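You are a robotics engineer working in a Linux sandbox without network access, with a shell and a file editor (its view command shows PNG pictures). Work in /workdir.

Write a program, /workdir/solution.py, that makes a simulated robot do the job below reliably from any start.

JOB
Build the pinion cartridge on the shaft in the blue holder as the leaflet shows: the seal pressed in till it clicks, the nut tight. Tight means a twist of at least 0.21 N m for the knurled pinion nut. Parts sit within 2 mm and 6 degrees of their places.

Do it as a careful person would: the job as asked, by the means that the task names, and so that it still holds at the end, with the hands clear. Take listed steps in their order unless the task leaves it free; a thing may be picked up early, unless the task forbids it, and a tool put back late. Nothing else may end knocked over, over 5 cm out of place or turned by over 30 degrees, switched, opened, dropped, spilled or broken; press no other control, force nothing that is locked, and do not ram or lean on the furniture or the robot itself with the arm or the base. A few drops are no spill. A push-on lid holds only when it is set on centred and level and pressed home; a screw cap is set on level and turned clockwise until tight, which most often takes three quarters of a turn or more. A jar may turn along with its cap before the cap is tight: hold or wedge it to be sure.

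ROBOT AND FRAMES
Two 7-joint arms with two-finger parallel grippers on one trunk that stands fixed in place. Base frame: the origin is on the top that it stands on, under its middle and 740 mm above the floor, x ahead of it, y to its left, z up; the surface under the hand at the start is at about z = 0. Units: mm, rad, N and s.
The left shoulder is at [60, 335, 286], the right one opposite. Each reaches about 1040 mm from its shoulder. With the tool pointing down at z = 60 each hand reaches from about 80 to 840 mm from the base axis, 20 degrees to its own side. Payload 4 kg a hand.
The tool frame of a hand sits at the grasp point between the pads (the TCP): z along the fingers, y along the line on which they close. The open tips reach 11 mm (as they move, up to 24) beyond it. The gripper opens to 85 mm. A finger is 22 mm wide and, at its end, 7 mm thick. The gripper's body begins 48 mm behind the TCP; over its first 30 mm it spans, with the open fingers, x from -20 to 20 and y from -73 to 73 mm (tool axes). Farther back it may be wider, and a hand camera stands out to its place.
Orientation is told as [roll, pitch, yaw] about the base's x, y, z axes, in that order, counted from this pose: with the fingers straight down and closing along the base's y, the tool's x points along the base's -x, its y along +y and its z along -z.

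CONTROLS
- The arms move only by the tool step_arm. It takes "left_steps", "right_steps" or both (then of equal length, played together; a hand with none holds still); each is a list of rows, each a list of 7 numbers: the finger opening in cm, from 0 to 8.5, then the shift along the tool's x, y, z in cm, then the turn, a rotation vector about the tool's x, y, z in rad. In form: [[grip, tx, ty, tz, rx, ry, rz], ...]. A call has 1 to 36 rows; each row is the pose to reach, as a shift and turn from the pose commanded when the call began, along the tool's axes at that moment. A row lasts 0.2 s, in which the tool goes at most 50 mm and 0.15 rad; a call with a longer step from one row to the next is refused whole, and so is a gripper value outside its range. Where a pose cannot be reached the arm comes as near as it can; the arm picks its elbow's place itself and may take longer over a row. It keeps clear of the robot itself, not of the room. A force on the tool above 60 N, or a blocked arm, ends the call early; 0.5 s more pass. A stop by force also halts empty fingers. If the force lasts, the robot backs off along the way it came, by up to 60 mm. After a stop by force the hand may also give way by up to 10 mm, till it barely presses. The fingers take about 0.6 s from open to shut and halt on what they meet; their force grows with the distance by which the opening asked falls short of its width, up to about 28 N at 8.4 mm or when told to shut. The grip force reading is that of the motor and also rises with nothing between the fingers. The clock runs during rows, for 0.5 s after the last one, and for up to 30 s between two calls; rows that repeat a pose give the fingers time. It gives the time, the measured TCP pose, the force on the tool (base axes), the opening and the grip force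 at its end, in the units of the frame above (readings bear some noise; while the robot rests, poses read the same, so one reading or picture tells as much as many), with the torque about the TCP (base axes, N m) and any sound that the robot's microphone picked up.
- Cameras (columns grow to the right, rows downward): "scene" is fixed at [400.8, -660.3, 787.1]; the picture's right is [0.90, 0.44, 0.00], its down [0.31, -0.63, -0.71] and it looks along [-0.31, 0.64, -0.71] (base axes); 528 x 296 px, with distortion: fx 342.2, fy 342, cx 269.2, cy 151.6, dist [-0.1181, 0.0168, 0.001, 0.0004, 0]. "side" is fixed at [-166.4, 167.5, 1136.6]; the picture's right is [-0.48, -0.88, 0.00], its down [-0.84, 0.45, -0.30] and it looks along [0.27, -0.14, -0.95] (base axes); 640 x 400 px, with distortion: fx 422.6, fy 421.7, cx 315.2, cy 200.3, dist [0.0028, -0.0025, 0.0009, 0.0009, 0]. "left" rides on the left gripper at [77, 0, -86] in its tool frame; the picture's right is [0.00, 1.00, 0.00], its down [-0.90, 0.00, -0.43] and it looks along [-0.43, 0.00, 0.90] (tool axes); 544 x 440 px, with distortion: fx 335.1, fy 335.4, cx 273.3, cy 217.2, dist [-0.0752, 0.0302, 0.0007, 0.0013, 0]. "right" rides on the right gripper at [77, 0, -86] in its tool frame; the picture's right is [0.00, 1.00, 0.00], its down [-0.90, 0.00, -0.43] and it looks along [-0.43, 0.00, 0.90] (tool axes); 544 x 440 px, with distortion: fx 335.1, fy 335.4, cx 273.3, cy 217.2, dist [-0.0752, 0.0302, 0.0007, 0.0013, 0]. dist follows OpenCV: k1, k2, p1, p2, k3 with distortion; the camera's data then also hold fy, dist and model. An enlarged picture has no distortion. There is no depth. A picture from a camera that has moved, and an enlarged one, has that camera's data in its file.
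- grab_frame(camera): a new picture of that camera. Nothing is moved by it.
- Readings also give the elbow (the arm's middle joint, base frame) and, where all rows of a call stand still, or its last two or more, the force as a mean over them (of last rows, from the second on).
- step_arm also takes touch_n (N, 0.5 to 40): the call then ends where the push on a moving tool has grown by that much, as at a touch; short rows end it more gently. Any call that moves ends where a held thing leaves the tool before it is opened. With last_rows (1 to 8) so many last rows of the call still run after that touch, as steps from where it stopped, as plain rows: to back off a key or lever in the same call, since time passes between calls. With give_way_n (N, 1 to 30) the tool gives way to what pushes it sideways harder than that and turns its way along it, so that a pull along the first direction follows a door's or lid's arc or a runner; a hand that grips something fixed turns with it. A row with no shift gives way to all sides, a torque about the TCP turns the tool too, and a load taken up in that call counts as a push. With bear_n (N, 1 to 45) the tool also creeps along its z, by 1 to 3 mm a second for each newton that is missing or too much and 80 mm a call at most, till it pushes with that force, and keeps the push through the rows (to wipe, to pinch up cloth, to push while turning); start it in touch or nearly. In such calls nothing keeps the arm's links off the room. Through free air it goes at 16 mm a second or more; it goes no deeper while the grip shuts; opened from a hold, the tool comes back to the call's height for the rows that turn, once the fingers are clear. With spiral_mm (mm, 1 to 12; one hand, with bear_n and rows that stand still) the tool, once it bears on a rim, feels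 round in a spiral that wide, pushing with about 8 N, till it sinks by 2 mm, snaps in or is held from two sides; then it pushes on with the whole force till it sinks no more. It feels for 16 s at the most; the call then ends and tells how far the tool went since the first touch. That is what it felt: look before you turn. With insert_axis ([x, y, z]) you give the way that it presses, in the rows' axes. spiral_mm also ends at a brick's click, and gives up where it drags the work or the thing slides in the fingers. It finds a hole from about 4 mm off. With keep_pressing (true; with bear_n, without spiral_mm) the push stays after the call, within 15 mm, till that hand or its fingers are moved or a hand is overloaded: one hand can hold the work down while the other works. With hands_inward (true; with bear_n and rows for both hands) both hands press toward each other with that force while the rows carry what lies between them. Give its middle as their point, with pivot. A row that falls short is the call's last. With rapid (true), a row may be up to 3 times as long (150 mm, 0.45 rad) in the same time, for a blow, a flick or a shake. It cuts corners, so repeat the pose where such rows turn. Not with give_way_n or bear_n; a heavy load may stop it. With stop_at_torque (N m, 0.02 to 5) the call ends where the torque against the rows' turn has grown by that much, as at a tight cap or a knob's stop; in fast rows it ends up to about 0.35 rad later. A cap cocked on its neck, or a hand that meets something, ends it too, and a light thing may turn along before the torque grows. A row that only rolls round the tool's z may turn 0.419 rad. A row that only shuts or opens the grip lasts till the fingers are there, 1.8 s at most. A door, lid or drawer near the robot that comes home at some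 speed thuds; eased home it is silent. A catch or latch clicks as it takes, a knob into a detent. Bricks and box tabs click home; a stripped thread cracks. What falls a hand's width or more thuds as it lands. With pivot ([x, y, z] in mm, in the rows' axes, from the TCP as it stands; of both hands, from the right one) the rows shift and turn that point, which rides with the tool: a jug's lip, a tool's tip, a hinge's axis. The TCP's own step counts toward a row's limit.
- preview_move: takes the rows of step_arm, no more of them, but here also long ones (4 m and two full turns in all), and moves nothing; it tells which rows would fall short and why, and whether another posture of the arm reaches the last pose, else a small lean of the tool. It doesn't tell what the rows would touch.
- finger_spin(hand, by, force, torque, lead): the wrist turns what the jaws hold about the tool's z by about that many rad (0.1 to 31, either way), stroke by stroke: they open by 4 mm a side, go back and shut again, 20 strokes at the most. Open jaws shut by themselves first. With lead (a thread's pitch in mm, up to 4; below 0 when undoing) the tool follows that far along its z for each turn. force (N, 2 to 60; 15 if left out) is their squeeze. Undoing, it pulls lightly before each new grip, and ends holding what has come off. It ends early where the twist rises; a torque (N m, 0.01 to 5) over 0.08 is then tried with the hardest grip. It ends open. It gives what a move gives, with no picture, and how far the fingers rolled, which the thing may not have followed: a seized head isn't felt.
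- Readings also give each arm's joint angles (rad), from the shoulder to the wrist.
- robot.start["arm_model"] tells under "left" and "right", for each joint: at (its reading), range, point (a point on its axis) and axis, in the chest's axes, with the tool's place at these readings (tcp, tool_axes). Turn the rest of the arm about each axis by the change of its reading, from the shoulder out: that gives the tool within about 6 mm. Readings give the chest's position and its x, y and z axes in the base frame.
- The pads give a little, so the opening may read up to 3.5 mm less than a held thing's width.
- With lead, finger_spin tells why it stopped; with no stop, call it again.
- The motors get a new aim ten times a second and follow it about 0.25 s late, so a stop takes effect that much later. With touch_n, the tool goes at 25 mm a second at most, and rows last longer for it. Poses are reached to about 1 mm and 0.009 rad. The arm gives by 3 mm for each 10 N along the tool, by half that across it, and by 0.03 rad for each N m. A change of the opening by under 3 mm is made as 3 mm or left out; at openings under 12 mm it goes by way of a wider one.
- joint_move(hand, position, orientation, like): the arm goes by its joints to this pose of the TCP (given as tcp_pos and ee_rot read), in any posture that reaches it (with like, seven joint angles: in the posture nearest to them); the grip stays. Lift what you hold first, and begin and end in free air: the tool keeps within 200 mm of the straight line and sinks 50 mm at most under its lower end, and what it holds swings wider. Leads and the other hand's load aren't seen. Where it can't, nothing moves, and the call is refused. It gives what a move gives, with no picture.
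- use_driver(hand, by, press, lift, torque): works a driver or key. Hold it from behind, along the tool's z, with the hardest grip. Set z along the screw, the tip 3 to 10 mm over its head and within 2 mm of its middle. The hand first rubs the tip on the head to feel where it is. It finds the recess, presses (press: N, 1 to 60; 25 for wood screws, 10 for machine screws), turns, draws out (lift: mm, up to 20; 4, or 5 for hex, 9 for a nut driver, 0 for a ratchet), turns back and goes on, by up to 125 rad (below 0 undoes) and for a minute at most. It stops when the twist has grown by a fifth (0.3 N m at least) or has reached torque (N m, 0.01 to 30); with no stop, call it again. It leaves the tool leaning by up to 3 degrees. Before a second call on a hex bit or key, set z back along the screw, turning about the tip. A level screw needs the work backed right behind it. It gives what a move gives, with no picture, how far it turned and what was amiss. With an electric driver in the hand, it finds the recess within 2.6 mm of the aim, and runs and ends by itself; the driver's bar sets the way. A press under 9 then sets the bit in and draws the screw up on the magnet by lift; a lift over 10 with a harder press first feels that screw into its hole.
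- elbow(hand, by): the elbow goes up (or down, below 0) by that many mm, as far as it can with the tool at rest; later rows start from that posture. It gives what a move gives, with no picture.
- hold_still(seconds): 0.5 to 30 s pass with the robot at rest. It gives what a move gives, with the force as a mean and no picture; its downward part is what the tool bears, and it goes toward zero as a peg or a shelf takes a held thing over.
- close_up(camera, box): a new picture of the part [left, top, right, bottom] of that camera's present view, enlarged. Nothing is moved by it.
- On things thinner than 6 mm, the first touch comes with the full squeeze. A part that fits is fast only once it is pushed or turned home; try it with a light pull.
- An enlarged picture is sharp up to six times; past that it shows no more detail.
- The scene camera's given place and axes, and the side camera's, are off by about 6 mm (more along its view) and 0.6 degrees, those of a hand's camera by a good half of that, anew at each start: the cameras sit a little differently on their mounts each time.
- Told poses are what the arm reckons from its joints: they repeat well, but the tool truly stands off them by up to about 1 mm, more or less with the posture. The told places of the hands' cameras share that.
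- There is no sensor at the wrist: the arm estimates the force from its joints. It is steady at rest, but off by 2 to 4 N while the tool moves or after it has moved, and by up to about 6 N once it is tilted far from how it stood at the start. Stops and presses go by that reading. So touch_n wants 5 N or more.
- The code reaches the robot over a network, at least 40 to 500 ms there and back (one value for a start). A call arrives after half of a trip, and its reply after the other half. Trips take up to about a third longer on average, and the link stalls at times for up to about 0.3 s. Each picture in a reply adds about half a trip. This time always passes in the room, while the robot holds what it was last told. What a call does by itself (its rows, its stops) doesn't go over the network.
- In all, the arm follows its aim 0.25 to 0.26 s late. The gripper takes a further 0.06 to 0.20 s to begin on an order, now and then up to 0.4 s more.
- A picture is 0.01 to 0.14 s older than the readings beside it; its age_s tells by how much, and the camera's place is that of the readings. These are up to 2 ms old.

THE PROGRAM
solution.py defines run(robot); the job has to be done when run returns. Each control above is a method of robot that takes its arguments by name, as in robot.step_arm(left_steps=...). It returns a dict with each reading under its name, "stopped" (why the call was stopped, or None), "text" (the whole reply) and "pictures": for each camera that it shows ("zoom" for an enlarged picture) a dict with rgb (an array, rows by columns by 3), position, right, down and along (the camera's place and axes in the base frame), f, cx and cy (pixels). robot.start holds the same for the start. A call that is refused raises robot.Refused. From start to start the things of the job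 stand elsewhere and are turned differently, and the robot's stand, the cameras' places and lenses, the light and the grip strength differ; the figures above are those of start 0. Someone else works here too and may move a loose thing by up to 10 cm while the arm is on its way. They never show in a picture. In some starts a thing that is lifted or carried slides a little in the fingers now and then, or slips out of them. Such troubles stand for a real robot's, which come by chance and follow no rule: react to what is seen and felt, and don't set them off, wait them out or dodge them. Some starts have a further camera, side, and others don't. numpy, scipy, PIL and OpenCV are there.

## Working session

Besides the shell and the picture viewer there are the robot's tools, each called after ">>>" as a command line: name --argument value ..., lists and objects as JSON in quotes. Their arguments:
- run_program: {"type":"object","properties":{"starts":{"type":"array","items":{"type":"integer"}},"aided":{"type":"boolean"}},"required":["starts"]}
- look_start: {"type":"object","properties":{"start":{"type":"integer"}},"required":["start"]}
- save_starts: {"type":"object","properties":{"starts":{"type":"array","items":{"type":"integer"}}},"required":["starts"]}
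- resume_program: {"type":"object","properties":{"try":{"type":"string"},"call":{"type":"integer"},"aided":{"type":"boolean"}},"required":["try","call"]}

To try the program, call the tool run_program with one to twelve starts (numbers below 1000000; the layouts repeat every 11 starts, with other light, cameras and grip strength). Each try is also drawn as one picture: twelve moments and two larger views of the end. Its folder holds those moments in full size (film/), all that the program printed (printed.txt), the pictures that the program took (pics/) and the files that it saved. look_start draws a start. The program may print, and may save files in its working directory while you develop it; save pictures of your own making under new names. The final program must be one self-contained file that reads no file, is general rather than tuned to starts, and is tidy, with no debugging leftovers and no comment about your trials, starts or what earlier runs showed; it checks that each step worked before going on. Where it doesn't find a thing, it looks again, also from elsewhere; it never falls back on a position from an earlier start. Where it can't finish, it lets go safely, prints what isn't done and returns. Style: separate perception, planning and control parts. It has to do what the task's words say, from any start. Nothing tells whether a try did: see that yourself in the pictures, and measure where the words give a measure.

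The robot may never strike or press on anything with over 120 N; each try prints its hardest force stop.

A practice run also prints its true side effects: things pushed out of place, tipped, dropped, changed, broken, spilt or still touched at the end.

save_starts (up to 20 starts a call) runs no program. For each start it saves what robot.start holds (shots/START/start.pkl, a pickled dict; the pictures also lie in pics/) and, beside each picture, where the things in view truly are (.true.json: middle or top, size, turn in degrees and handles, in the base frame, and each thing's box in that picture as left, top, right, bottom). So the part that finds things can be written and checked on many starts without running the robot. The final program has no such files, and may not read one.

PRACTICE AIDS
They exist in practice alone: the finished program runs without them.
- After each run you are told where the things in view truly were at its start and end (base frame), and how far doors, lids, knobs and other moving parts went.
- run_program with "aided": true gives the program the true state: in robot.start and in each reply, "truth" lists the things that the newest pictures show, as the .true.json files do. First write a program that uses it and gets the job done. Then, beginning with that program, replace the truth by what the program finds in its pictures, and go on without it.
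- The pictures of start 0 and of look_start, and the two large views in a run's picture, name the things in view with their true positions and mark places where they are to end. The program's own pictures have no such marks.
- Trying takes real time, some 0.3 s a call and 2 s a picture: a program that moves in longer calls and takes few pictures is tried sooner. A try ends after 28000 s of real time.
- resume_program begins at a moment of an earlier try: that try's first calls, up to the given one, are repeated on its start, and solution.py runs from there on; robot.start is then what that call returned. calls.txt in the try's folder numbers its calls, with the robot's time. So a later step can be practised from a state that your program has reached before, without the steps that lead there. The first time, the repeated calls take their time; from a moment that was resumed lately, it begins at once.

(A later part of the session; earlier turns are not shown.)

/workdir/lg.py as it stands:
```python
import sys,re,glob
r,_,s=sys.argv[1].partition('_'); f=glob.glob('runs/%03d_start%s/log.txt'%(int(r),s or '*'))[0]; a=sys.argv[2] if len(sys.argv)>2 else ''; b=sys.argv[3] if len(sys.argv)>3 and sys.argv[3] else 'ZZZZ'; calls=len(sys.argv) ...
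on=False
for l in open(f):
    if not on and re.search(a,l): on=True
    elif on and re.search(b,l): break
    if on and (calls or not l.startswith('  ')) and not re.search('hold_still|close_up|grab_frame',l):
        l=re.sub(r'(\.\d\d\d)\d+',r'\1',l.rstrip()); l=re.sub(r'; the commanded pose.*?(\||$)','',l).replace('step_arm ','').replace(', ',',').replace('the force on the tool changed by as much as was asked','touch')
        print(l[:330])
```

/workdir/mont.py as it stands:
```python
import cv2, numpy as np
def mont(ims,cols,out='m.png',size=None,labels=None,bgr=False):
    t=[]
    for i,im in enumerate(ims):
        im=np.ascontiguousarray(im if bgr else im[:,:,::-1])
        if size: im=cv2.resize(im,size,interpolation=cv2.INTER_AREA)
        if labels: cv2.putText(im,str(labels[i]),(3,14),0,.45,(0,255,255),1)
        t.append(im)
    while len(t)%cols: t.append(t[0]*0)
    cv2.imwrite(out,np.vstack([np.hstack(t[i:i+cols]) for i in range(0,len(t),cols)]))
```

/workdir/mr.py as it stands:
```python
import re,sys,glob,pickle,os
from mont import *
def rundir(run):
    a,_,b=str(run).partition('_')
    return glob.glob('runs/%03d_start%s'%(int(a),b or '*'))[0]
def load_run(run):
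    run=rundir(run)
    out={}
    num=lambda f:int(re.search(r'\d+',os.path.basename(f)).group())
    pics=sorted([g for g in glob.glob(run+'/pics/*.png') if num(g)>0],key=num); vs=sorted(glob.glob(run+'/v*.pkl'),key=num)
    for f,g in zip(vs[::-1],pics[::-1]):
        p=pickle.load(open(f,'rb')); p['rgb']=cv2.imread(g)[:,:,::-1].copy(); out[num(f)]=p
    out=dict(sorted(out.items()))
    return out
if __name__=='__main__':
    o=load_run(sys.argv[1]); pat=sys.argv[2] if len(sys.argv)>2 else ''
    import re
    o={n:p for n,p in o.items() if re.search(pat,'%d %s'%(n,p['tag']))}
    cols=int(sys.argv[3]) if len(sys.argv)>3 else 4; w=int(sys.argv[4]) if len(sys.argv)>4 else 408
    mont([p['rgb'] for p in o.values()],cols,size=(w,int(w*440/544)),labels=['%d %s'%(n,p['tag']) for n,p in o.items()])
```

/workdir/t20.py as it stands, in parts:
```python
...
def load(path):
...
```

View /workdir/m.png

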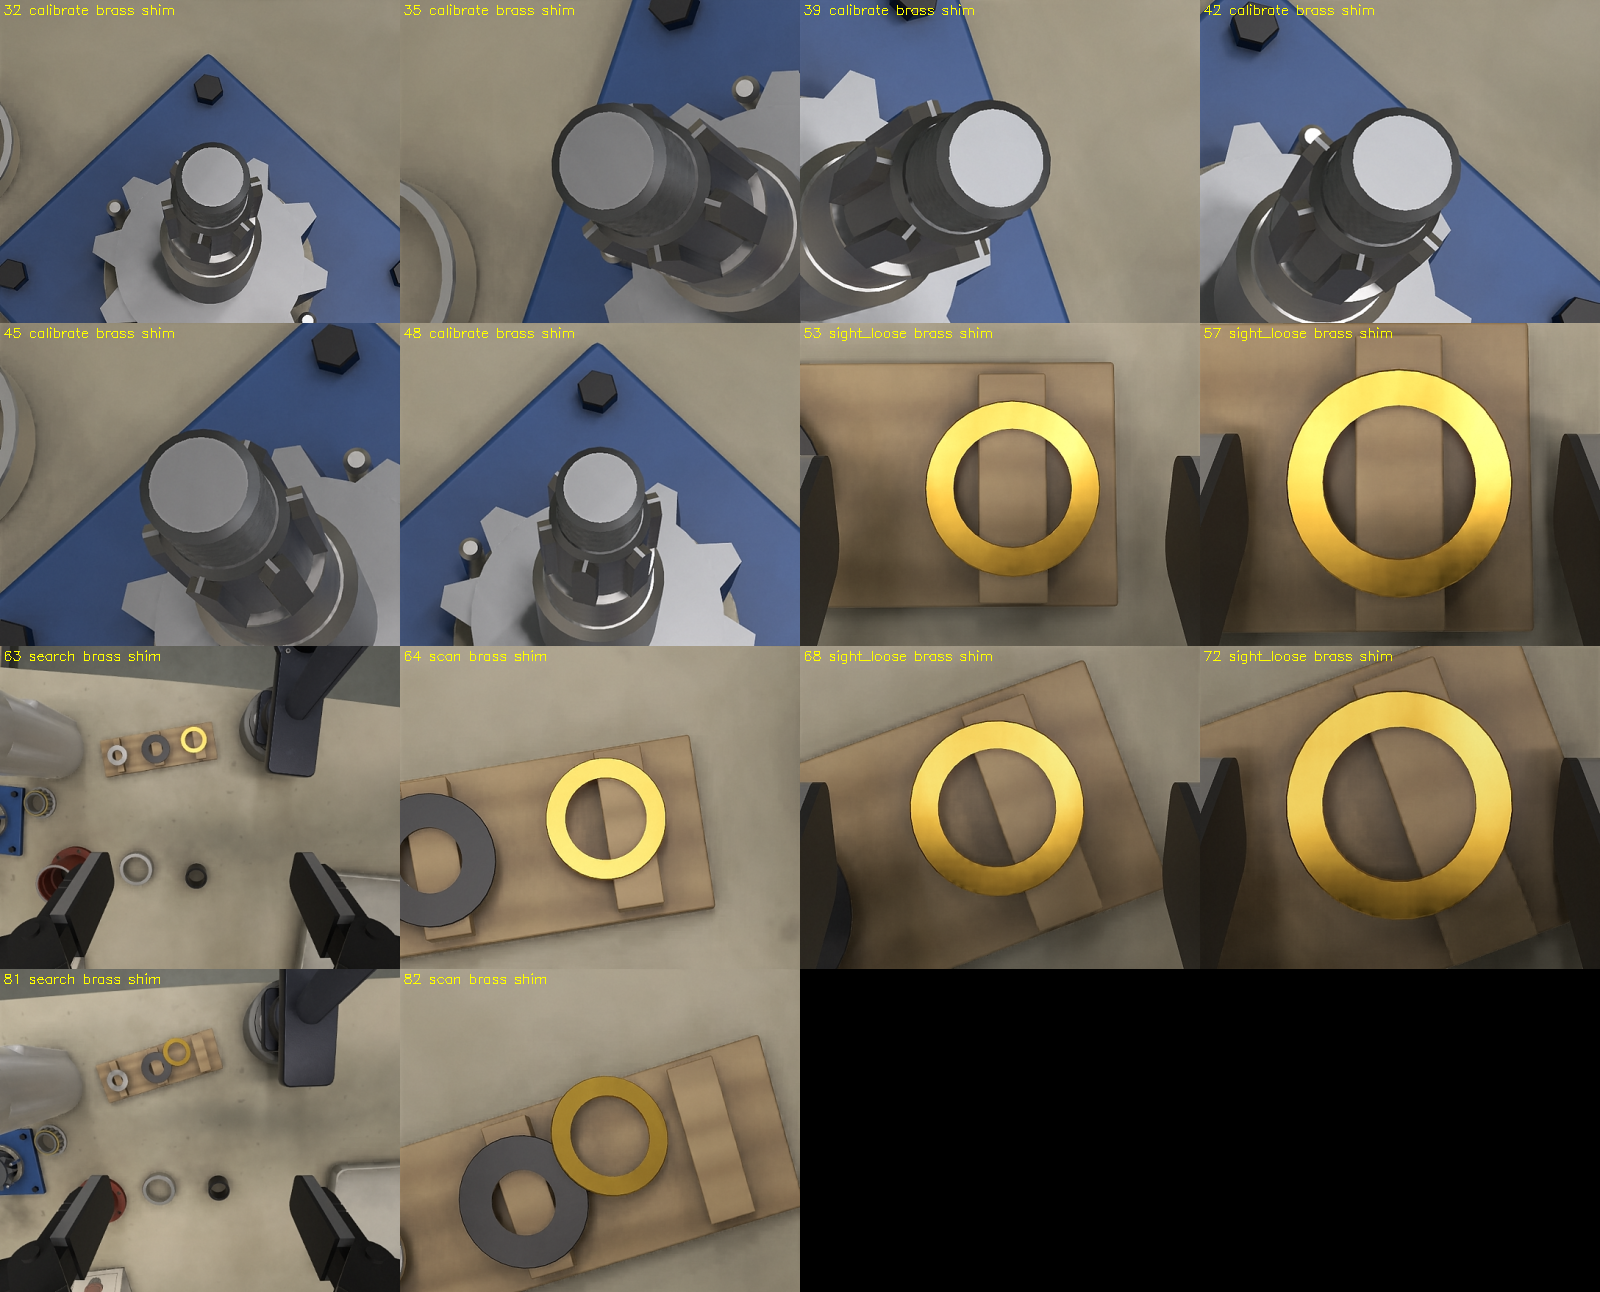

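```bash
cd /workdir && grep -h -A12 '"shim board"' shots/3/pics/*.true.json | tr -d ' \n' | cut -c1-400; echo; python3 - <<'E'
import json,glob
for f in glob.glob('shots/3/pics/*.true.json'):
    for t in json.load(open(f))['things']:
        if t['name'] in('shim board','brass depth shim'): print(t)
E
python3 lg.py 35_123 'DONE fit the small bearing cone' '' c | cut -c1-230 | head -90; python3 mr.py 35_123 '(loose|scan).*slinger' 4 400
```

```text
{"time_s":0.0,"things":[{"name":"brassdepthshim","centre":[315.0,-193.0,16.0],"size":[38.0,38.0,1.0],"yaw":83.0,"tilt":0,"foot_top_z":[15.0,16.0]},{"name":"largebearingcone","centre":[323.0,5.0,8.0],"size":[50.0,50.0,16.0],"yaw":78.0,"tilt":0,"foot_top_z":[0.0,16.0]},{"name":"largebearingcup","centre":[90.0,-76.0,7.0],"size":[52.0,52.0,13.0],"yaw":118.0,"tilt":0,"foot_top_z":[0.0,13.0]},{"name":"b

{'name': 'brass depth shim', 'centre': [315.0, -193.0, 16.0], 'size': [38.0, 38.0, 1.0], 'yaw': 83.0, 'tilt': 0, 'foot_top_z': [15.0, 16.0], 'box': [253, 215, 271, 224]}
{'name': 'shim board', 'centre': [323.0, -131.0, 8.0], 'size': [172.0, 56.0, 15.0], 'yaw': 83.0, 'tilt': 0, 'foot_top_z': [0.0, 15.0], 'box': [247, 216, 301, 263]}
{'name': 'brass depth shim', 'centre': [315.0, -193.0, 16.0], 'size': [38.0, 38.0, 1.0], 'yaw': 83.0, 'tilt': 0, 'foot_top_z': [15.0, 16.0], 'box': [286, 129, 295, 138]}
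{'name': 'shim board', 'centre': [323.0, -131.0, 8.0], 'size': [172.0, 56.0, 15.0], 'yaw': 83.0, 'tilt': 0, 'foot_top_z': [0.0, 15.0], 'box': [251, 128, 299, 154]}
{'name': 'brass depth shim', 'centre': [315.0, -193.0, 16.0], 'size': [38.0, 38.0, 1.0], 'yaw': 83.0, 'tilt': 0, 'foot_top_z': [15.0, 16.0], 'box': [424, 45, 459, 84]}
{'name': 'shim board', 'centre': [323.0, -131.0, 8.0], 'size': [172.0, 56.0, 15.0], 'yaw': 83.0, 'tilt': 0, 'foot_top_z': [0.0, 15.0], 'box': [407, 34, 551, 110]}
{'name': 'brass depth shim', 'centre': [315.0, -193.0, 16.0], 'size': [38.0, 38.0, 1.0], 'yaw': 83.0, 'tilt': 0, 'foot_top_z': [15.0, 16.0]}
{'name': 'shim board', 'centre': [323.0, -131.0, 8.0], 'size': [172.0, 56.0, 15.0], 'yaw': 83.0, 'tilt': 0, 'foot_top_z': [0.0, 15.0]}
===== DONE fit the small bearing cone ck 8 call 262 t 367.2 cpu 29
   263 left  t 369.3 [429.9,328.4,321.5] [-0.002,-0.003,0.613] F [0.7,-1.8,-0.6] w 56.8 0.1
   264 joint_move right  t 372.6 [402.3,-119.2,280.6] [-0.021,0.267,1.23] F [1.5,1.4,-0.2] w 58.7 0.0
   265 joint_move right  t 376.2 [491.3,-486.0,396.8] [-0.002,-0.002,0.195] F [1.7,2.1,-1.6] w 58.7 0.1
   266 joint_move right  t 377.4 [491.1,-485.3,346.9] [0.0,0.0,0.195] F [1.9,1.5,-0.7] w 58.7 0.1
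   267 joint_move left  t 380.9 [241.7,-232.7,192.3] [-0.002,0.524,-0.159] F [-0.2,-0.3,0.3] w 56.4 0.2
   268 joint_move left  t 382.3 [241.5,-233.2,82.7] [0.0,0.524,-0.157] F [0.4,-0.6,-0.1] w 56.8 0.1
pick left -0.155 0.524 1.602 [1.05,1.14,0.0,0.8,-0.4,1.55,2.32]
    truth 270 [[233.0,-230.0,16.0],81.0,0,[15.0,17.0]]
loose [232.74,-230.49,16.12] 0.922 [0.870,0.980]
   271 left  t 384.8 [241.0,-231.5,49.4] [0.0,0.523,-0.157] F [0.8,-0.7,1.1] w 56.4 0.1
   272 left {'touch_n': 6.0} t 386.1 [241.1,-231.3,34.1] [0.0,0.523,-0.157] F [-0.7,-0.6,1.2] w 56.4 0.0
    truth 274 [[233.0,-230.0,16.0],81.0,0,[15.0,17.0]]
loose [232.63,-230.44,15.47] 0.946 [0.910,0.980]
   275 left  t 388.6 [242.3,-232.9,38.4] [-0.007,0.52,-0.161] F [1.4,-0.7,5.5] w 24.1 0.9
TROUBLE fit the oil slinger the fingers closed to 24 mm,which is not its width
   276 left  t 390.6 [241.6,-231.9,190.5] [0.0,0.52,-0.155] F [-0.9,-1.3,0.2] w 23.8 0.0
   277 left  t 392.4 [241.4,-232.0,190.5] [0.0,0.522,-0.157] F [-0.7,-1.7,1.1] w 85.1 0.1
   278 joint_move left  t 394.1 [237.7,-179.8,259.8] [0.0,0.297,-0.062] F [1.9,-1.5,0.6] w 85.1 0.1
    truth 280 [[226.0,-247.0,13.0],95.0,17,[5.0,21.0]]
survey left [191.34,-180.19,364.22] None
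    truth 281 [[226.0,-247.0,13.0],95.0,17,[5.0,21.0]]
recognise [225.39,-246.56,15.0] oil slinger 0.471 [0.469,0.509] 12.508
   282 joint_move left  t 398.6 [269.9,-120.4,284.0] [0.0,0.284,0.44] F [-0.5,-0.1,0.7] w 85.1 0.0
    truth 284 [[226.0,-247.0,13.0],95.0,17,[5.0,21.0]]
survey left [228.04,-143.59,388.07] None
    truth 285 [[226.0,-247.0,13.0],95.0,17,[5.0,21.0]]
   286 joint_move left  t 404.0 [223.1,152.9,295.3] [-0.007,0.609,0.553] F [1.1,-1.5,0.9] w 85.1 0.1
    truth 288 [[226.0,-247.0,13.0],95.0,17,[5.0,21.0]]
survey left [214.13,144.15,409.26] None
   289 right  t 407.2 [491.1,-485.6,346.7] [-0.002,0.0,0.195] F [1.4,1.7,-0.7] w 84.8 0.0
   290 joint_move right  t 410.7 [303.7,-204.3,309.6] [0.0,0.621,1.047] F [1.8,0.3,-0.2] w 84.8 0.1
    truth 292 [[226.0,-247.0,13.0],95.0,17,[5.0,21.0]]
survey right [295.42,-215.29,425.49] None
    truth 293 [[226.0,-247.0,13.0],95.0,17,[5.0,21.0]]
recognise [227.43,-247.37,15.0] oil slinger 0.497 [0.529,0.490] 13.377
   294 joint_move left  t 414.8 [232.0,200.1,294.2] [-0.007,0.457,0.461] F [0.4,-1.8,0.9] w 85.1 0.0
    truth 296 [[226.0,-247.0,13.0],95.0,17,[5.0,21.0]]
survey left [207.5,184.77,405.53] None
   297 joint_move right  t 419.4 [429.8,-329.4,321.3] [0.0,0.0,0.539] F [1.9,1.1,-1.9] w 84.8 0.1
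   298 joint_move left  t 422.2 [132.0,-149.9,286.7] [0.003,0.68,0.0] F [0.9,-0.1,0.6] w 85.1 0.1
    truth 300 [[226.0,-247.0,13.0],95.0,17,[5.0,21.0]]
survey left [128.87,-152.82,401.42] None
    truth 301 [[226.0,-247.0,13.0],95.0,17,[5.0,21.0]]
    truth 302 [[226.0,-247.0,13.0],95.0,17,[5.0,21.0]]
   303 joint_move left  t 428.6 [335.1,-16.1,298.0] [-0.002,0.48,1.361] F [0.9,-2.8,0.3] w 85.1 0.2
    truth 305 [[226.0,-247.0,13.0],95.0,17,[5.0,21.0]]
survey left [332.38,-43.18,409.33] None
    truth 306 [[226.0,-247.0,13.0],95.0,17,[5.0,21.0]]
   307 joint_move left  t 433.8 [429.9,328.8,321.3] [-0.003,0.002,1.697] F [0.4,-1.6,1.4] w 85.1 0.1
   308 joint_move right  t 441.8 [32.2,110.8,296.5] [-0.002,0.295,-1.566] F [2.2,-0.4,-1.1] w 84.8 0.1
    truth 310 [[226.0,-247.0,13.0],95.0,17,[5.0,21.0]]
survey right [34.0,160.97,401.81] None
    truth 311 [[226.0,-247.0,13.0],95.0,17,[5.0,21.0]]
recognise [-114.78,194.41,15.0] oil slinger 0.472 [0.449,0.529] 17.09
   312 joint_move left  t 447.6 [312.9,-163.2,308.4] [-0.002,0.34,0.735] F [-0.9,-2.0,1.0] w 85.1 0.0
    truth 314 [[226.0,-247.0,13.0],95.0,17,[5.0,21.0]]
survey left [284.14,-192.9,415.57] None
    truth 315 [[226.0,-247.0,13.0],95.0,17,[5.0,21.0]]
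recognise [227.87,-246.67,15.0] oil slinger 0.494 [0.529,0.460] 15.411
   316 joint_move right  t 455.8 [110.4,-36.7,659.5] [-0.047,0.489,-1.852] F [1.1,1.7,-1.1] w 84.8 0.0
   317 joint_move right  t 459.1 [339.5,-227.5,659.2] [-0.052,0.487,-2.899] F [0.5,1.9,-2.9] w 84.8 0.0
   318 joint_move right  t 461.9 [407.9,-455.8,321.2] [0.0,0.004,2.7] F [1.4,-0.9,-0.5] w 84.8 0.1
   319 joint_move left  t 464.5 [114.9,-150.6,270.5] [0.0,0.393,-0.274] F [0.9,-0.1,1.2] w 85.1 0.0
    truth 321 [[226.0,-247.0,13.0],95.0,17,[5.0,21.0]]
survey left [80.13,-143.89,379.66] None
    truth 322 [[226.0,-247.0,13.0],95.0,17,[5.0,21.0]]
   323 joint_move left  t 470.8 [517.9,329.2,347.1] [-0.004,-0.004,0.965] F [-0.8,-2.8,1.1] w 85.1 0.1
   324 joint_move right  t 472.1 [408.1,-455.2,371.7] [0.0,0.005,2.7] F [0.8,1.1,-3.0] w 84.8 0.1
   325 joint_move right  t 478.9 [308.4,95.4,308.0] [-0.004,0.499,-0.361] F [1.8,1.3,-1.9] w 84.8 0.0
    truth 327 [[226.0,-247.0,13.0],95.0,17,[5.0,21.0]]
survey right [283.22,106.93,421.3] None
   328 joint_move right  t 483.2 [69.7,45.6,308.4] [0.0,0.51,-0.566] F [2.1,0.8,-1.1] w 84.8 0.0
    truth 330 [[226.0,-247.0,13.0],95.0,17,[5.0,21.0]]
survey right [48.61,61.74,421.7] None
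    truth 331 [[226.0,-247.0,13.0],95.0,17,[5.0,21.0]]
recognise [-115.07,193.19,15.0] oil slinger 0.477 [0.439,0.529] 14.064
    truth 332 [[226.0,-247.0,13.0],95.0,17,[5.0,21.0]]
TROUBLE fit the oil slinger it was not found
   333 joint_move left  t 490.1 [363.2,-126.9,300.1] [-0.004,0.611,0.447] F [0.1,-1.1,0.1] w 85.1 0.0
    truth 335 [[226.0,-247.0,13.0],95.0,17,[5.0,21.0]]
survey left [354.33,-133.85,414.41] None
    truth 336 [[226.0,-247.0,13.0],95.0,17,[5.0,21.0]]
   337 joint_move right  t 496.3 [111.1,-223.5,402.9] [-0.339,0.625,-1.482] F [1.4,0.9,-1.6] w 84.8 0.0
   338 joint_move right  t 499.1 [407.6,-455.2,320.8] [0.001,0.003,-1.819] F [1.7,0.4,-0.8] w 84.8 0.1
   339 joint_move left  t 500.9 [314.0,-195.9,281.1] [0.0,0.653,0.45] F [1.7,-0.8,0.2] w 85.1 0.1
    truth 341 [[226.0,-247.0,13.0],95.0,17,[5.0,21.0]]
survey left [309.33,-201.4,395.68] None
    truth 342 [[226.0,-247.0,13.0],95.0,17,[5.0,21.0]]
recognise [227.53,-247.1,15.0] oil slinger 0.492 [0.479,0.509] 14.897
```

View /workdir/m.png

```text
read_image /workdir/m.png failed: ret.returncode=1, ret.stderr=b'convert: the picture is 1600x4845 pixels; each side may be at most 4096\n'
```

```bash
cd /workdir && python3 mr.py 35_123 '^(27.|28[015]) |loose.*slinger' 4 400; python3 lg.py 35_123 'DONE fit the small bearing cone' '' c | grep -A8 "^pick" | cut -c1-200 | tail -42
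```

```text
loose [232.63,-230.44,15.47] 0.946 [0.910,0.980]
   275 left  t 388.6 [242.3,-232.9,38.4] [-0.007,0.52,-0.161] F [1.4,-0.7,5.5] w 24.1 0.9
TROUBLE fit the oil slinger the fingers closed to 24 mm,which is not its width
--
pick left 0.194 0.524 0.996 [1.03,1.03,0.0,1.04,-0.51,1.3,2.12]
    truth 435 [[226.0,-247.0,13.0],95.0,17,[5.0,21.0]]
loose [226.64,-246.66,4.89] 0.698 [0.790,0.600]
   436 left  t 672.5 [234.7,-244.9,39.9] [0.002,0.527,0.192] F [2.1,-0.2,0.2] w 56.4 0.1
   437 left {'touch_n': 6.0} t 674.2 [234.0,-245.5,28.4] [0.002,0.526,0.192] F [3.0,-1.1,1.9] w 56.4 0.0 stopped in row 4 (left hand): touch
TROUBLE fit the oil slinger the fingers met something on the way down
   438 left  t 676.9 [234.2,-245.1,194.8] [0.0,0.524,0.192] F [1.3,1.6,1.6] w 56.4 0.0
   439 left  t 678.7 [234.7,-245.4,194.6] [0.002,0.525,0.192] F [-0.7,0.6,1.5] w 85.1 0.0
   440 joint_move left  t 680.1 [281.8,-209.5,264.7] [0.0,0.345,0.077] F [0.1,-1.6,-0.6] w 85.1 0.1
--
pick left 0.02 0.524 0.818 [1.05,1.1,0.0,0.88,-0.46,1.45,2.2]
    truth 533 [[226.0,-248.0,13.0],95.0,17,[5.0,21.0]]
loose [226.53,-247.28,11.1] 0.68 [0.620,0.740]
   534 left  t 832.6 [234.9,-246.9,49.2] [0.005,0.527,0.026] F [0.8,-1.1,0.4] w 56.4 0.0
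   535 left {'touch_n': 6.0} t 834.0 [234.8,-246.9,33.2] [0.005,0.526,0.026] F [1.3,-0.8,1.1] w 56.4 0.0
    truth 537 [[226.0,-248.0,13.0],95.0,17,[5.0,21.0]]
loose [226.6,-247.27,12.13] 0.602 [0.560,0.649]
   538 left  t 836.7 [234.8,-248.6,36.3] [-0.003,0.525,0.018] F [1.7,-2.3,2.8] w 24.8 1.4
TROUBLE fit the oil slinger the fingers closed to 25 mm,which is not its width
--
pick right 0.02 0.524 1.265 [-0.22,0.65,-0.59,2.2,0.23,0.91,2.61]
    truth 559 [[225.0,-262.0,12.0],75.0,16,[5.0,20.0]]
loose [225.19,-261.95,4.41] 0.636 [0.75,0.529]
   560 right  t 870.1 [233.0,-261.7,38.7] [-0.002,0.524,0.023] F [0.8,0.0,-0.7] w 56.1 0.0
   561 right {'touch_n': 6.0} t 871.5 [233.5,-261.4,30.8] [-0.003,0.522,0.023] F [2.5,0.5,0.7] w 56.1 0.4 stopped in row 4 (right hand): touch
TROUBLE fit the oil slinger the fingers met something on the way down
   562 right  t 873.5 [233.5,-261.7,194.5] [-0.004,0.518,0.021] F [1.8,0.5,-1.1] w 56.1 0.1
   563 right  t 875.2 [233.7,-261.5,194.5] [-0.004,0.522,0.021] F [1.9,0.5,-1.0] w 84.8 0.1
   564 joint_move right  t 877.8 [334.9,-338.0,260.3] [-0.002,0.492,-1.161] F [1.1,2.2,-1.0] w 84.8 0.0
--
pick left 0.02 0.524 0.677 [1.06,1.13,0.0,0.81,-0.46,1.48,2.17]
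    truth 578 [[225.0,-262.0,12.0],75.0,16,[5.0,20.0]]
loose [225.16,-261.44,4.72] 0.688 [0.730,0.639]
   579 left  t 898.7 [233.7,-261.5,38.5] [-0.003,0.527,0.018] F [0.5,-0.4,1.9] w 56.4 0.1
   580 left {'touch_n': 6.0} t 900.4 [234.1,-262.3,30.2] [-0.009,0.525,0.016] F [0.9,-1.3,0.2] w 56.4 0.1 stopped in row 4 (left hand): touch
TROUBLE fit the oil slinger the fingers met something on the way down
   581 left  t 902.4 [233.1,-260.8,195.1] [0.002,0.518,0.021] F [1.2,-1.9,0.6] w 56.4 0.1
   582 left  t 903.7 [233.8,-260.9,264.5] [0.002,0.518,0.021] F [-0.1,-0.9,0.4] w 56.4 0.0
```

View /workdir/m.png

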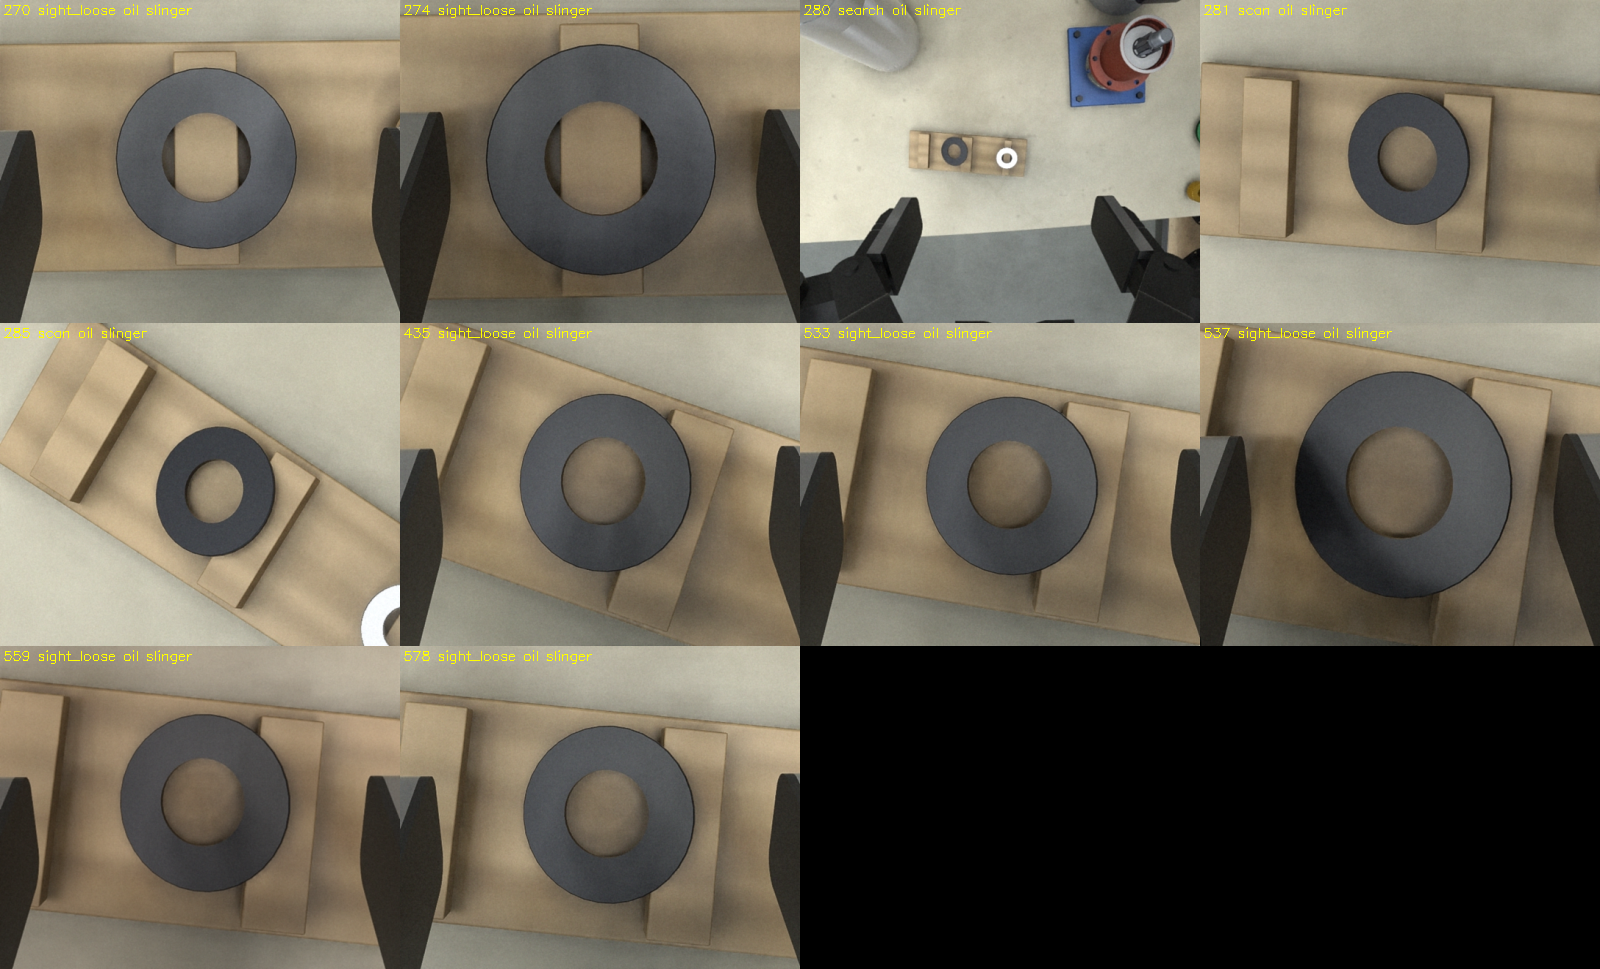

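```bash
cd /workdir && python3 lg.py 35_127 'DONE fit the oil slinger' 'survey' c | cut -c1-230 | head -90; python3 mr.py 35_127 '(loose|held|inspect).*seal' 4 400
```

```text
===== DONE fit the oil slinger ck 9 call 321 t 466.8 cpu 35
   322 right  t 469.2 [128.2,25.5,194.7] [-0.002,0.524,-0.523] F [-0.2,0.4,-0.1] w 70.7 0.1
   323 joint_move right  t 471.4 [195.1,193.9,126.1] [-0.003,0.524,-0.523] F [0.3,-1.2,0.0] w 70.7 0.0
   324 joint_move right  t 472.5 [195.3,194.0,76.4] [-0.002,0.524,-0.523] F [0.6,0.6,-0.8] w 70.7 0.1
pick right -0.524 0.524 0.13 [1.03,0.82,0.0,1.57,-0.7,0.9,2.08]
    truth 326 [[188.0,194.0,6.0],86.0,0,[0.0,13.0]]
loose [188.73,194.4,-1.51] 0.947 [0.980,0.910]
   327 right  t 474.9 [194.9,191.1,43.2] [-0.002,0.524,-0.523] F [0.7,-1.2,0.4] w 70.7 0.1
   328 right {'touch_n': 6.0} t 476.3 [194.9,190.8,25.9] [-0.002,0.524,-0.523] F [-0.6,-0.1,0.2] w 70.7 0.0
    truth 330 [[188.0,194.0,6.0],86.0,0,[0.0,13.0]]
loose [188.75,194.44,-1.48] 0.945 [0.980,0.910]
   331 right  t 479.1 [195.6,191.3,27.8] [0.002,0.524,-0.522] F [0.2,0.5,2.8] w 44.0 3.8
   332 right  t 481.1 [194.3,190.5,41.1] [-0.002,0.524,-0.524] F [-0.3,-0.5,-0.7] w 43.5 3.1
   333 right  t 483.1 [195.0,193.6,76.9] [0.0,0.522,-0.524] F [-0.3,-0.8,-1.1] w 43.5 3.0
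   334 joint_move right  t 485.3 [127.2,28.3,241.4] [0.004,0.52,-0.262] F [1.5,-0.5,0.0] w 43.5 3.1
   335 joint_move right  t 486.5 [127.5,28.3,191.6] [0.0,0.524,-0.262] F [-1.0,-0.5,-0.2] w 43.5 3.2
mount -0.262 0.0 [0.97,0.38,0.0,1.95,-0.57,1.07,2.25]
   336 right  t 488.3 [126.8,28.4,167.5] [0.0,0.524,-0.262] F [-0.9,-0.8,0.2] w 43.5 3.5
    truth 338 [[119.0,29.0,146.0],101.0,2,[139.0,153.0]]
held [-0.45,0.2,-1.29] [0.45,-0.12] 0.564 tip [120.16,30.36,131.96] 0.777
miss [0.87,-0.14,-0.0] 0.0
   339 right  t 491.5 [128.4,28.4,165.9] [0.0,0.524,-0.262] F [-1.2,-0.6,-0.2] w 43.5 3.3
    truth 341 [[120.0,29.0,145.0],101.0,2,[137.0,152.0]]
held [-0.92,0.13,-0.95] [0.36,-0.09] 0.555 tip [120.2,30.6,131.98] 0.922
miss [-0.21,0.18,-0.0] 0.0
   342 right {'touch_n': 6.0} t 496.6 [128.2,28.7,136.4] [-0.002,0.522,-0.262] F [-0.1,0.2,1.9] w 42.9 0.3 stopped in row 15 (right hand): touch
down 108.499 wanted 100.5 [-0.1,0.2,1.9]
   343 right  t 499.0 [127.8,28.4,165.5] [0.0,0.522,-0.262] F [0.1,0.8,-0.4] w 42.9 0.0
    truth 345 [[119.0,29.0,107.0],115.0,9,[95.0,118.0]]
held [-7.99,1.93,-4.58] [-0.02,0.03] 0.367 tip [120.04,30.59,132.05] 0.979
TROUBLE fit the oil seal it does not sit in the fingers as it should
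   346 right  t 502.4 [127.3,28.6,194.8] [0.0,0.522,-0.262] F [-0.1,-0.8,-1.6] w 42.9 0.1
   347 joint_move right  t 503.9 [127.0,28.6,246.0] [0.001,0.52,-0.262] F [0.0,0.3,0.4] w 42.9 0.0
   348 joint_move right  t 506.1 [195.0,192.3,76.4] [0.0,0.523,-0.344] F [-0.6,-0.9,1.0] w 42.9 0.1
   349 right  t 507.7 [195.2,192.0,46.4] [0.0,0.523,-0.344] F [0.0,0.0,-0.8] w 42.9 0.0
   350 right {'touch_n': 6.0} t 510.1 [195.5,192.4,24.9] [0.002,0.523,-0.344] F [0.3,0.1,0.1] w 42.9 0.1
   351 right  t 511.5 [195.4,192.2,24.5] [0.0,0.524,-0.349] F [0.7,0.4,-0.7] w 70.7 0.1
   352 right  t 512.5 [196.1,191.6,76.5] [0.0,0.521,-0.351] F [0.3,-0.7,-0.1] w 70.7 0.1
   353 right  t 514.1 [195.5,191.8,194.9] [0.0,0.521,-0.351] F [-1.5,0.0,0.1] w 70.7 0.1
   354 joint_move right  t 516.5 [195.8,193.2,76.6] [-0.002,0.525,-0.18] F [0.7,-0.1,0.3] w 70.7 0.1
pick right -0.175 0.524 0.472 [1.04,0.91,0.0,1.35,-0.54,1.14,2.22]
    truth 356 [[119.0,29.0,107.0],115.0,9,[95.0,118.0]]
loose [187.6,183.31,-0.05] 0.044 [0.050,0.039]
TROUBLE fit the oil seal it is no longer where it was
   357 right  t 519.5 [196.1,193.1,195.4] [0.0,0.522,-0.173] F [0.2,0.7,-0.4] w 70.7 0.0
   358 right  t 521.1 [195.6,193.5,194.9] [0.0,0.524,-0.173] F [0.0,0.8,-0.4] w 85.3 0.2
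   359 joint_move right  t 523.0 [256.2,214.3,288.3] [-0.004,0.316,-0.398] F [-1.2,0.8,-0.5] w 85.3 0.0
    truth 361 [[119.0,29.0,107.0],115.0,9,[95.0,118.0]]
```

View /workdir/m.png

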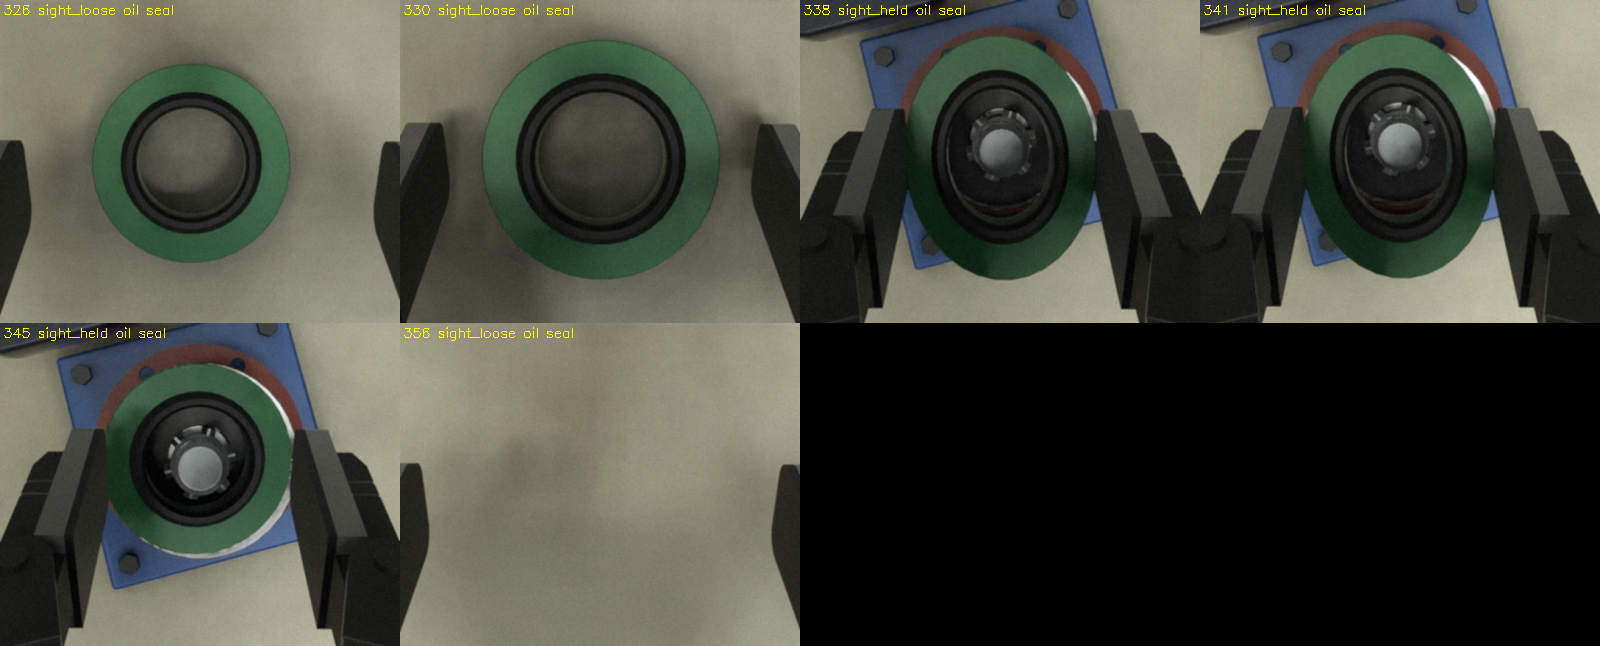

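```bash
cd /workdir && for s in 128 131 125 129; do echo "#### $s"; python3 lg.py 35_$s 'DONE fit the bearing cage' 'DONE fit the small bearing cup' | grep -v "calib\|survey\|recognise" | cut -c1-250 | head -28; done; python3 mr.py 35_128 '(held|inspect).*small' 4 400
```

```text
#### 128
===== DONE fit the bearing cage ck 6 call 200 t 313.3 cpu 27
pick right 1.571 0.524 0.611 [1.64,0.92,0.44,1.41,-0.2,1.39,-2.76]
loose [153.5,66.72,0.85] 0.879 [0.899,0.860]
loose [153.57,67.06,0.88] 0.88 [0.920,0.850]
mount 2.094 0.018 [1.5,0.51,0.0,1.73,0.29,1.36,-2.68]
held [0.03,0.32,0.45] [-0.01,-0.0] 0.961 tip [170.14,-19.87,132.03] 0.992
miss [-0.19,-0.08,-0.0] 0.0
down 100.981 wanted 101.0 [-0.7,-0.8,-1.1]
held [0.07,0.27,0.46] [-0.12,-0.11] 0.909 tip [170.28,-20.32,132.03] 0.992
on shaft [(np.float32(0.44),[-1.6,-0.4,0.2])]
on shaft [(np.float32(0.69),[-0.5,-0.2,6.7]),(np.float32(0.69),[-1.3,0.2,13.7]),(np.float32(0.54),[-0.6,-1.0,18.6]),(np.float32(0.81),[0.3,-1.2,22.4]),(np.float32(0.6),[-0.7,-1.1,30.1])]
inspect small bearing cup [-0.5,-0.18,6.73] 0.694 tip [170.26,-20.16,132.0] 29.75 0.544
pressed 8 101.262
TROUBLE fit the small bearing cup it sat too high and was nudged down
on shaft [(np.float32(0.46),[-1.1,0.4,1.8])]
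on shaft [(np.float32(0.56),[0.1,-0.3,6.8]),(np.float32(0.56),[1.4,-0.0,12.0]),(np.float32(0.54),[1.0,0.5,18.8]),(np.float32(0.57),[0.1,-1.5,24.6]),(np.float32(0.55),[0.9,-1.2,31.8])]
inspect small bearing cup None None tip [170.28,-20.26,132.0] 29.75 0.506
TROUBLE fit the small bearing cup it was not found
on shaft [(np.float32(0.5),[-1.2,-0.9,2.4])]
inspect small bearing cup [-1.25,-0.95,2.39] 0.504 tip [170.63,-20.2,132.0] 29.75 0.395
#### 131
===== DONE fit the bearing cage ck 6 call 210 t 356.3 cpu 31
pick left -1.222 0.524 0.637 [1.53,0.67,0.57,2.1,-0.26,1.0,-2.69]
loose [170.13,142.4,0.43] 0.801 [0.850,0.75]
loose [170.38,142.07,0.46] 0.95 [0.959,0.939]
mount -2.094 0.018 [1.51,0.58,0.0,1.59,0.28,1.43,-2.66]
held [-0.1,-0.06,-0.15] [0.03,-0.02] 0.88 tip [170.29,-19.36,132.03] 0.989
miss [-0.01,0.23,-0.0] 0.0
down 101.377 wanted 101.0 [-1.1,-1.8,0.0]
held [-0.07,-0.1,-0.15] [-0.01,-0.01] 0.887 tip [170.06,-19.51,132.02] 0.991
on shaft [(np.float32(0.6),[0.4,1.5,2.1])]
inspect small bearing cup [0.44,1.45,2.06] 0.603 tip [170.2,-19.5,132.0] 29.75 0.501
#### 125
===== DONE fit the bearing cage ck 6 call 184 t 285.9 cpu 26
pick left 0.873 0.524 1.757 [1.14,1.2,-0.0,0.67,-0.53,1.09,1.34]
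loose [246.92,-425.23,1.19] 0.944 [0.980,0.899]
loose [246.7,-425.42,1.18] 0.909 [0.949,0.860]
mount 0.524 0.018 [1.14,0.91,-0.0,0.93,-0.54,1.29,1.63]
held [-0.79,-0.44,0.43] [0.04,0.01] 0.849 tip [181.82,-329.31,132.0] 0.99
miss [1.36,0.34,-0.0] 0.0
held [-0.94,-0.52,0.64] [0.04,-0.02] 0.88 tip [181.76,-329.31,132.01] 0.99
miss [0.39,0.24,-0.0] 0.0
down 100.965 wanted 101.0 [-1.2,0.1,1.2]
held [-0.76,-0.62,0.62] [0.07,0.04] 0.859 tip [181.95,-329.2,132.03] 0.99
on shaft [(np.float32(0.4),[-1.1,-0.1,2.0])]
on shaft [(np.float32(0.82),[-0.3,-0.0,10.1]),(np.float32(0.86),[-0.3,-0.1,10.3]),(np.float32(0.6),[-0.2,-1.4,17.9]),(np.float32(0.66),[0.4,-1.3,23.2]),(np.float32(0.7),[-1.3,-1.1,29.5])]
inspect small bearing cup [-0.34,-0.05,10.28] 0.86 tip [181.74,-329.17,132.0] 29.75 0.519
pressed 8 95.962
TROUBLE fit the small bearing cup it sat too high and was nudged down
on shaft [(np.float32(1.0),[-1.0,0.3,1.1])]
inspect small bearing cup [-0.98,0.27,1.09] 0.998 tip [181.95,-329.14,132.0] 29.75 0.366
#### 129
===== DONE fit the bearing cage ck 6 call 189 t 318.4 cpu 25
pick left -0.524 0.524 0.925 [0.49,0.65,-0.59,2.25,0.12,0.8,2.5]
loose [113.11,160.55,1.3] 0.961 [0.980,0.939]
loose [113.55,160.51,1.03] 0.838 [0.839,0.839]
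mount 0.0 0.018 [0.93,0.36,0.0,1.98,-0.45,1.17,2.47]
held [0.63,0.12,1.21] [-0.04,-0.03] 0.793 tip [119.93,30.43,131.99] 0.988
miss [-0.76,-0.12,-0.0] 0.0
held [0.64,0.03,1.06] [-0.05,-0.08] 0.799 tip [120.18,30.25,132.0] 0.988
miss [-0.43,-0.21,-0.0] 0.0
held [0.65,0.02,1.16] [-0.05,-0.11] 0.807 tip [119.98,30.07,132.01] 0.986
miss [0.27,0.62,-0.0] 0.0
held [0.65,0.03,0.98] [-0.04,-0.11] 0.809 tip [119.95,30.05,131.99] 0.988
miss [-0.16,-0.41,-0.0] 0.0
down 100.702 wanted 101.0 [-0.8,0.3,-2.0]
held [0.65,0.01,0.87] [-0.01,-0.15] 0.963 tip [120.05,30.1,132.02] 0.994
on shaft [(np.float32(0.33),[-1.4,-0.6,2.0])]
on shaft [(np.float32(0.77),[-0.8,-1.0,9.9]),(np.float32(0.81),[-0.9,-1.0,10.1]),(np.float32(0.58),[-1.4,0.6,19.0]),(np.float32(0.63),[-1.0,1.0,25.1]),(np.float32(0.52),[-1.4,-0.4,30.5])]
inspect small bearing cup [-0.85,-0.96,10.07] 0.811 tip [120.38,30.13,132.0] 30.25 0.436
pressed 8 95.762
TROUBLE fit the small bearing cup it sat too high and was nudged down
on shaft [(np.float32(0.99),[-1.5,-0.0,0.7])]
inspect small bearing cup [-1.54,-0.03,0.65] 0.992 tip [120.02,30.21,132.0] 30.25 0.275
```

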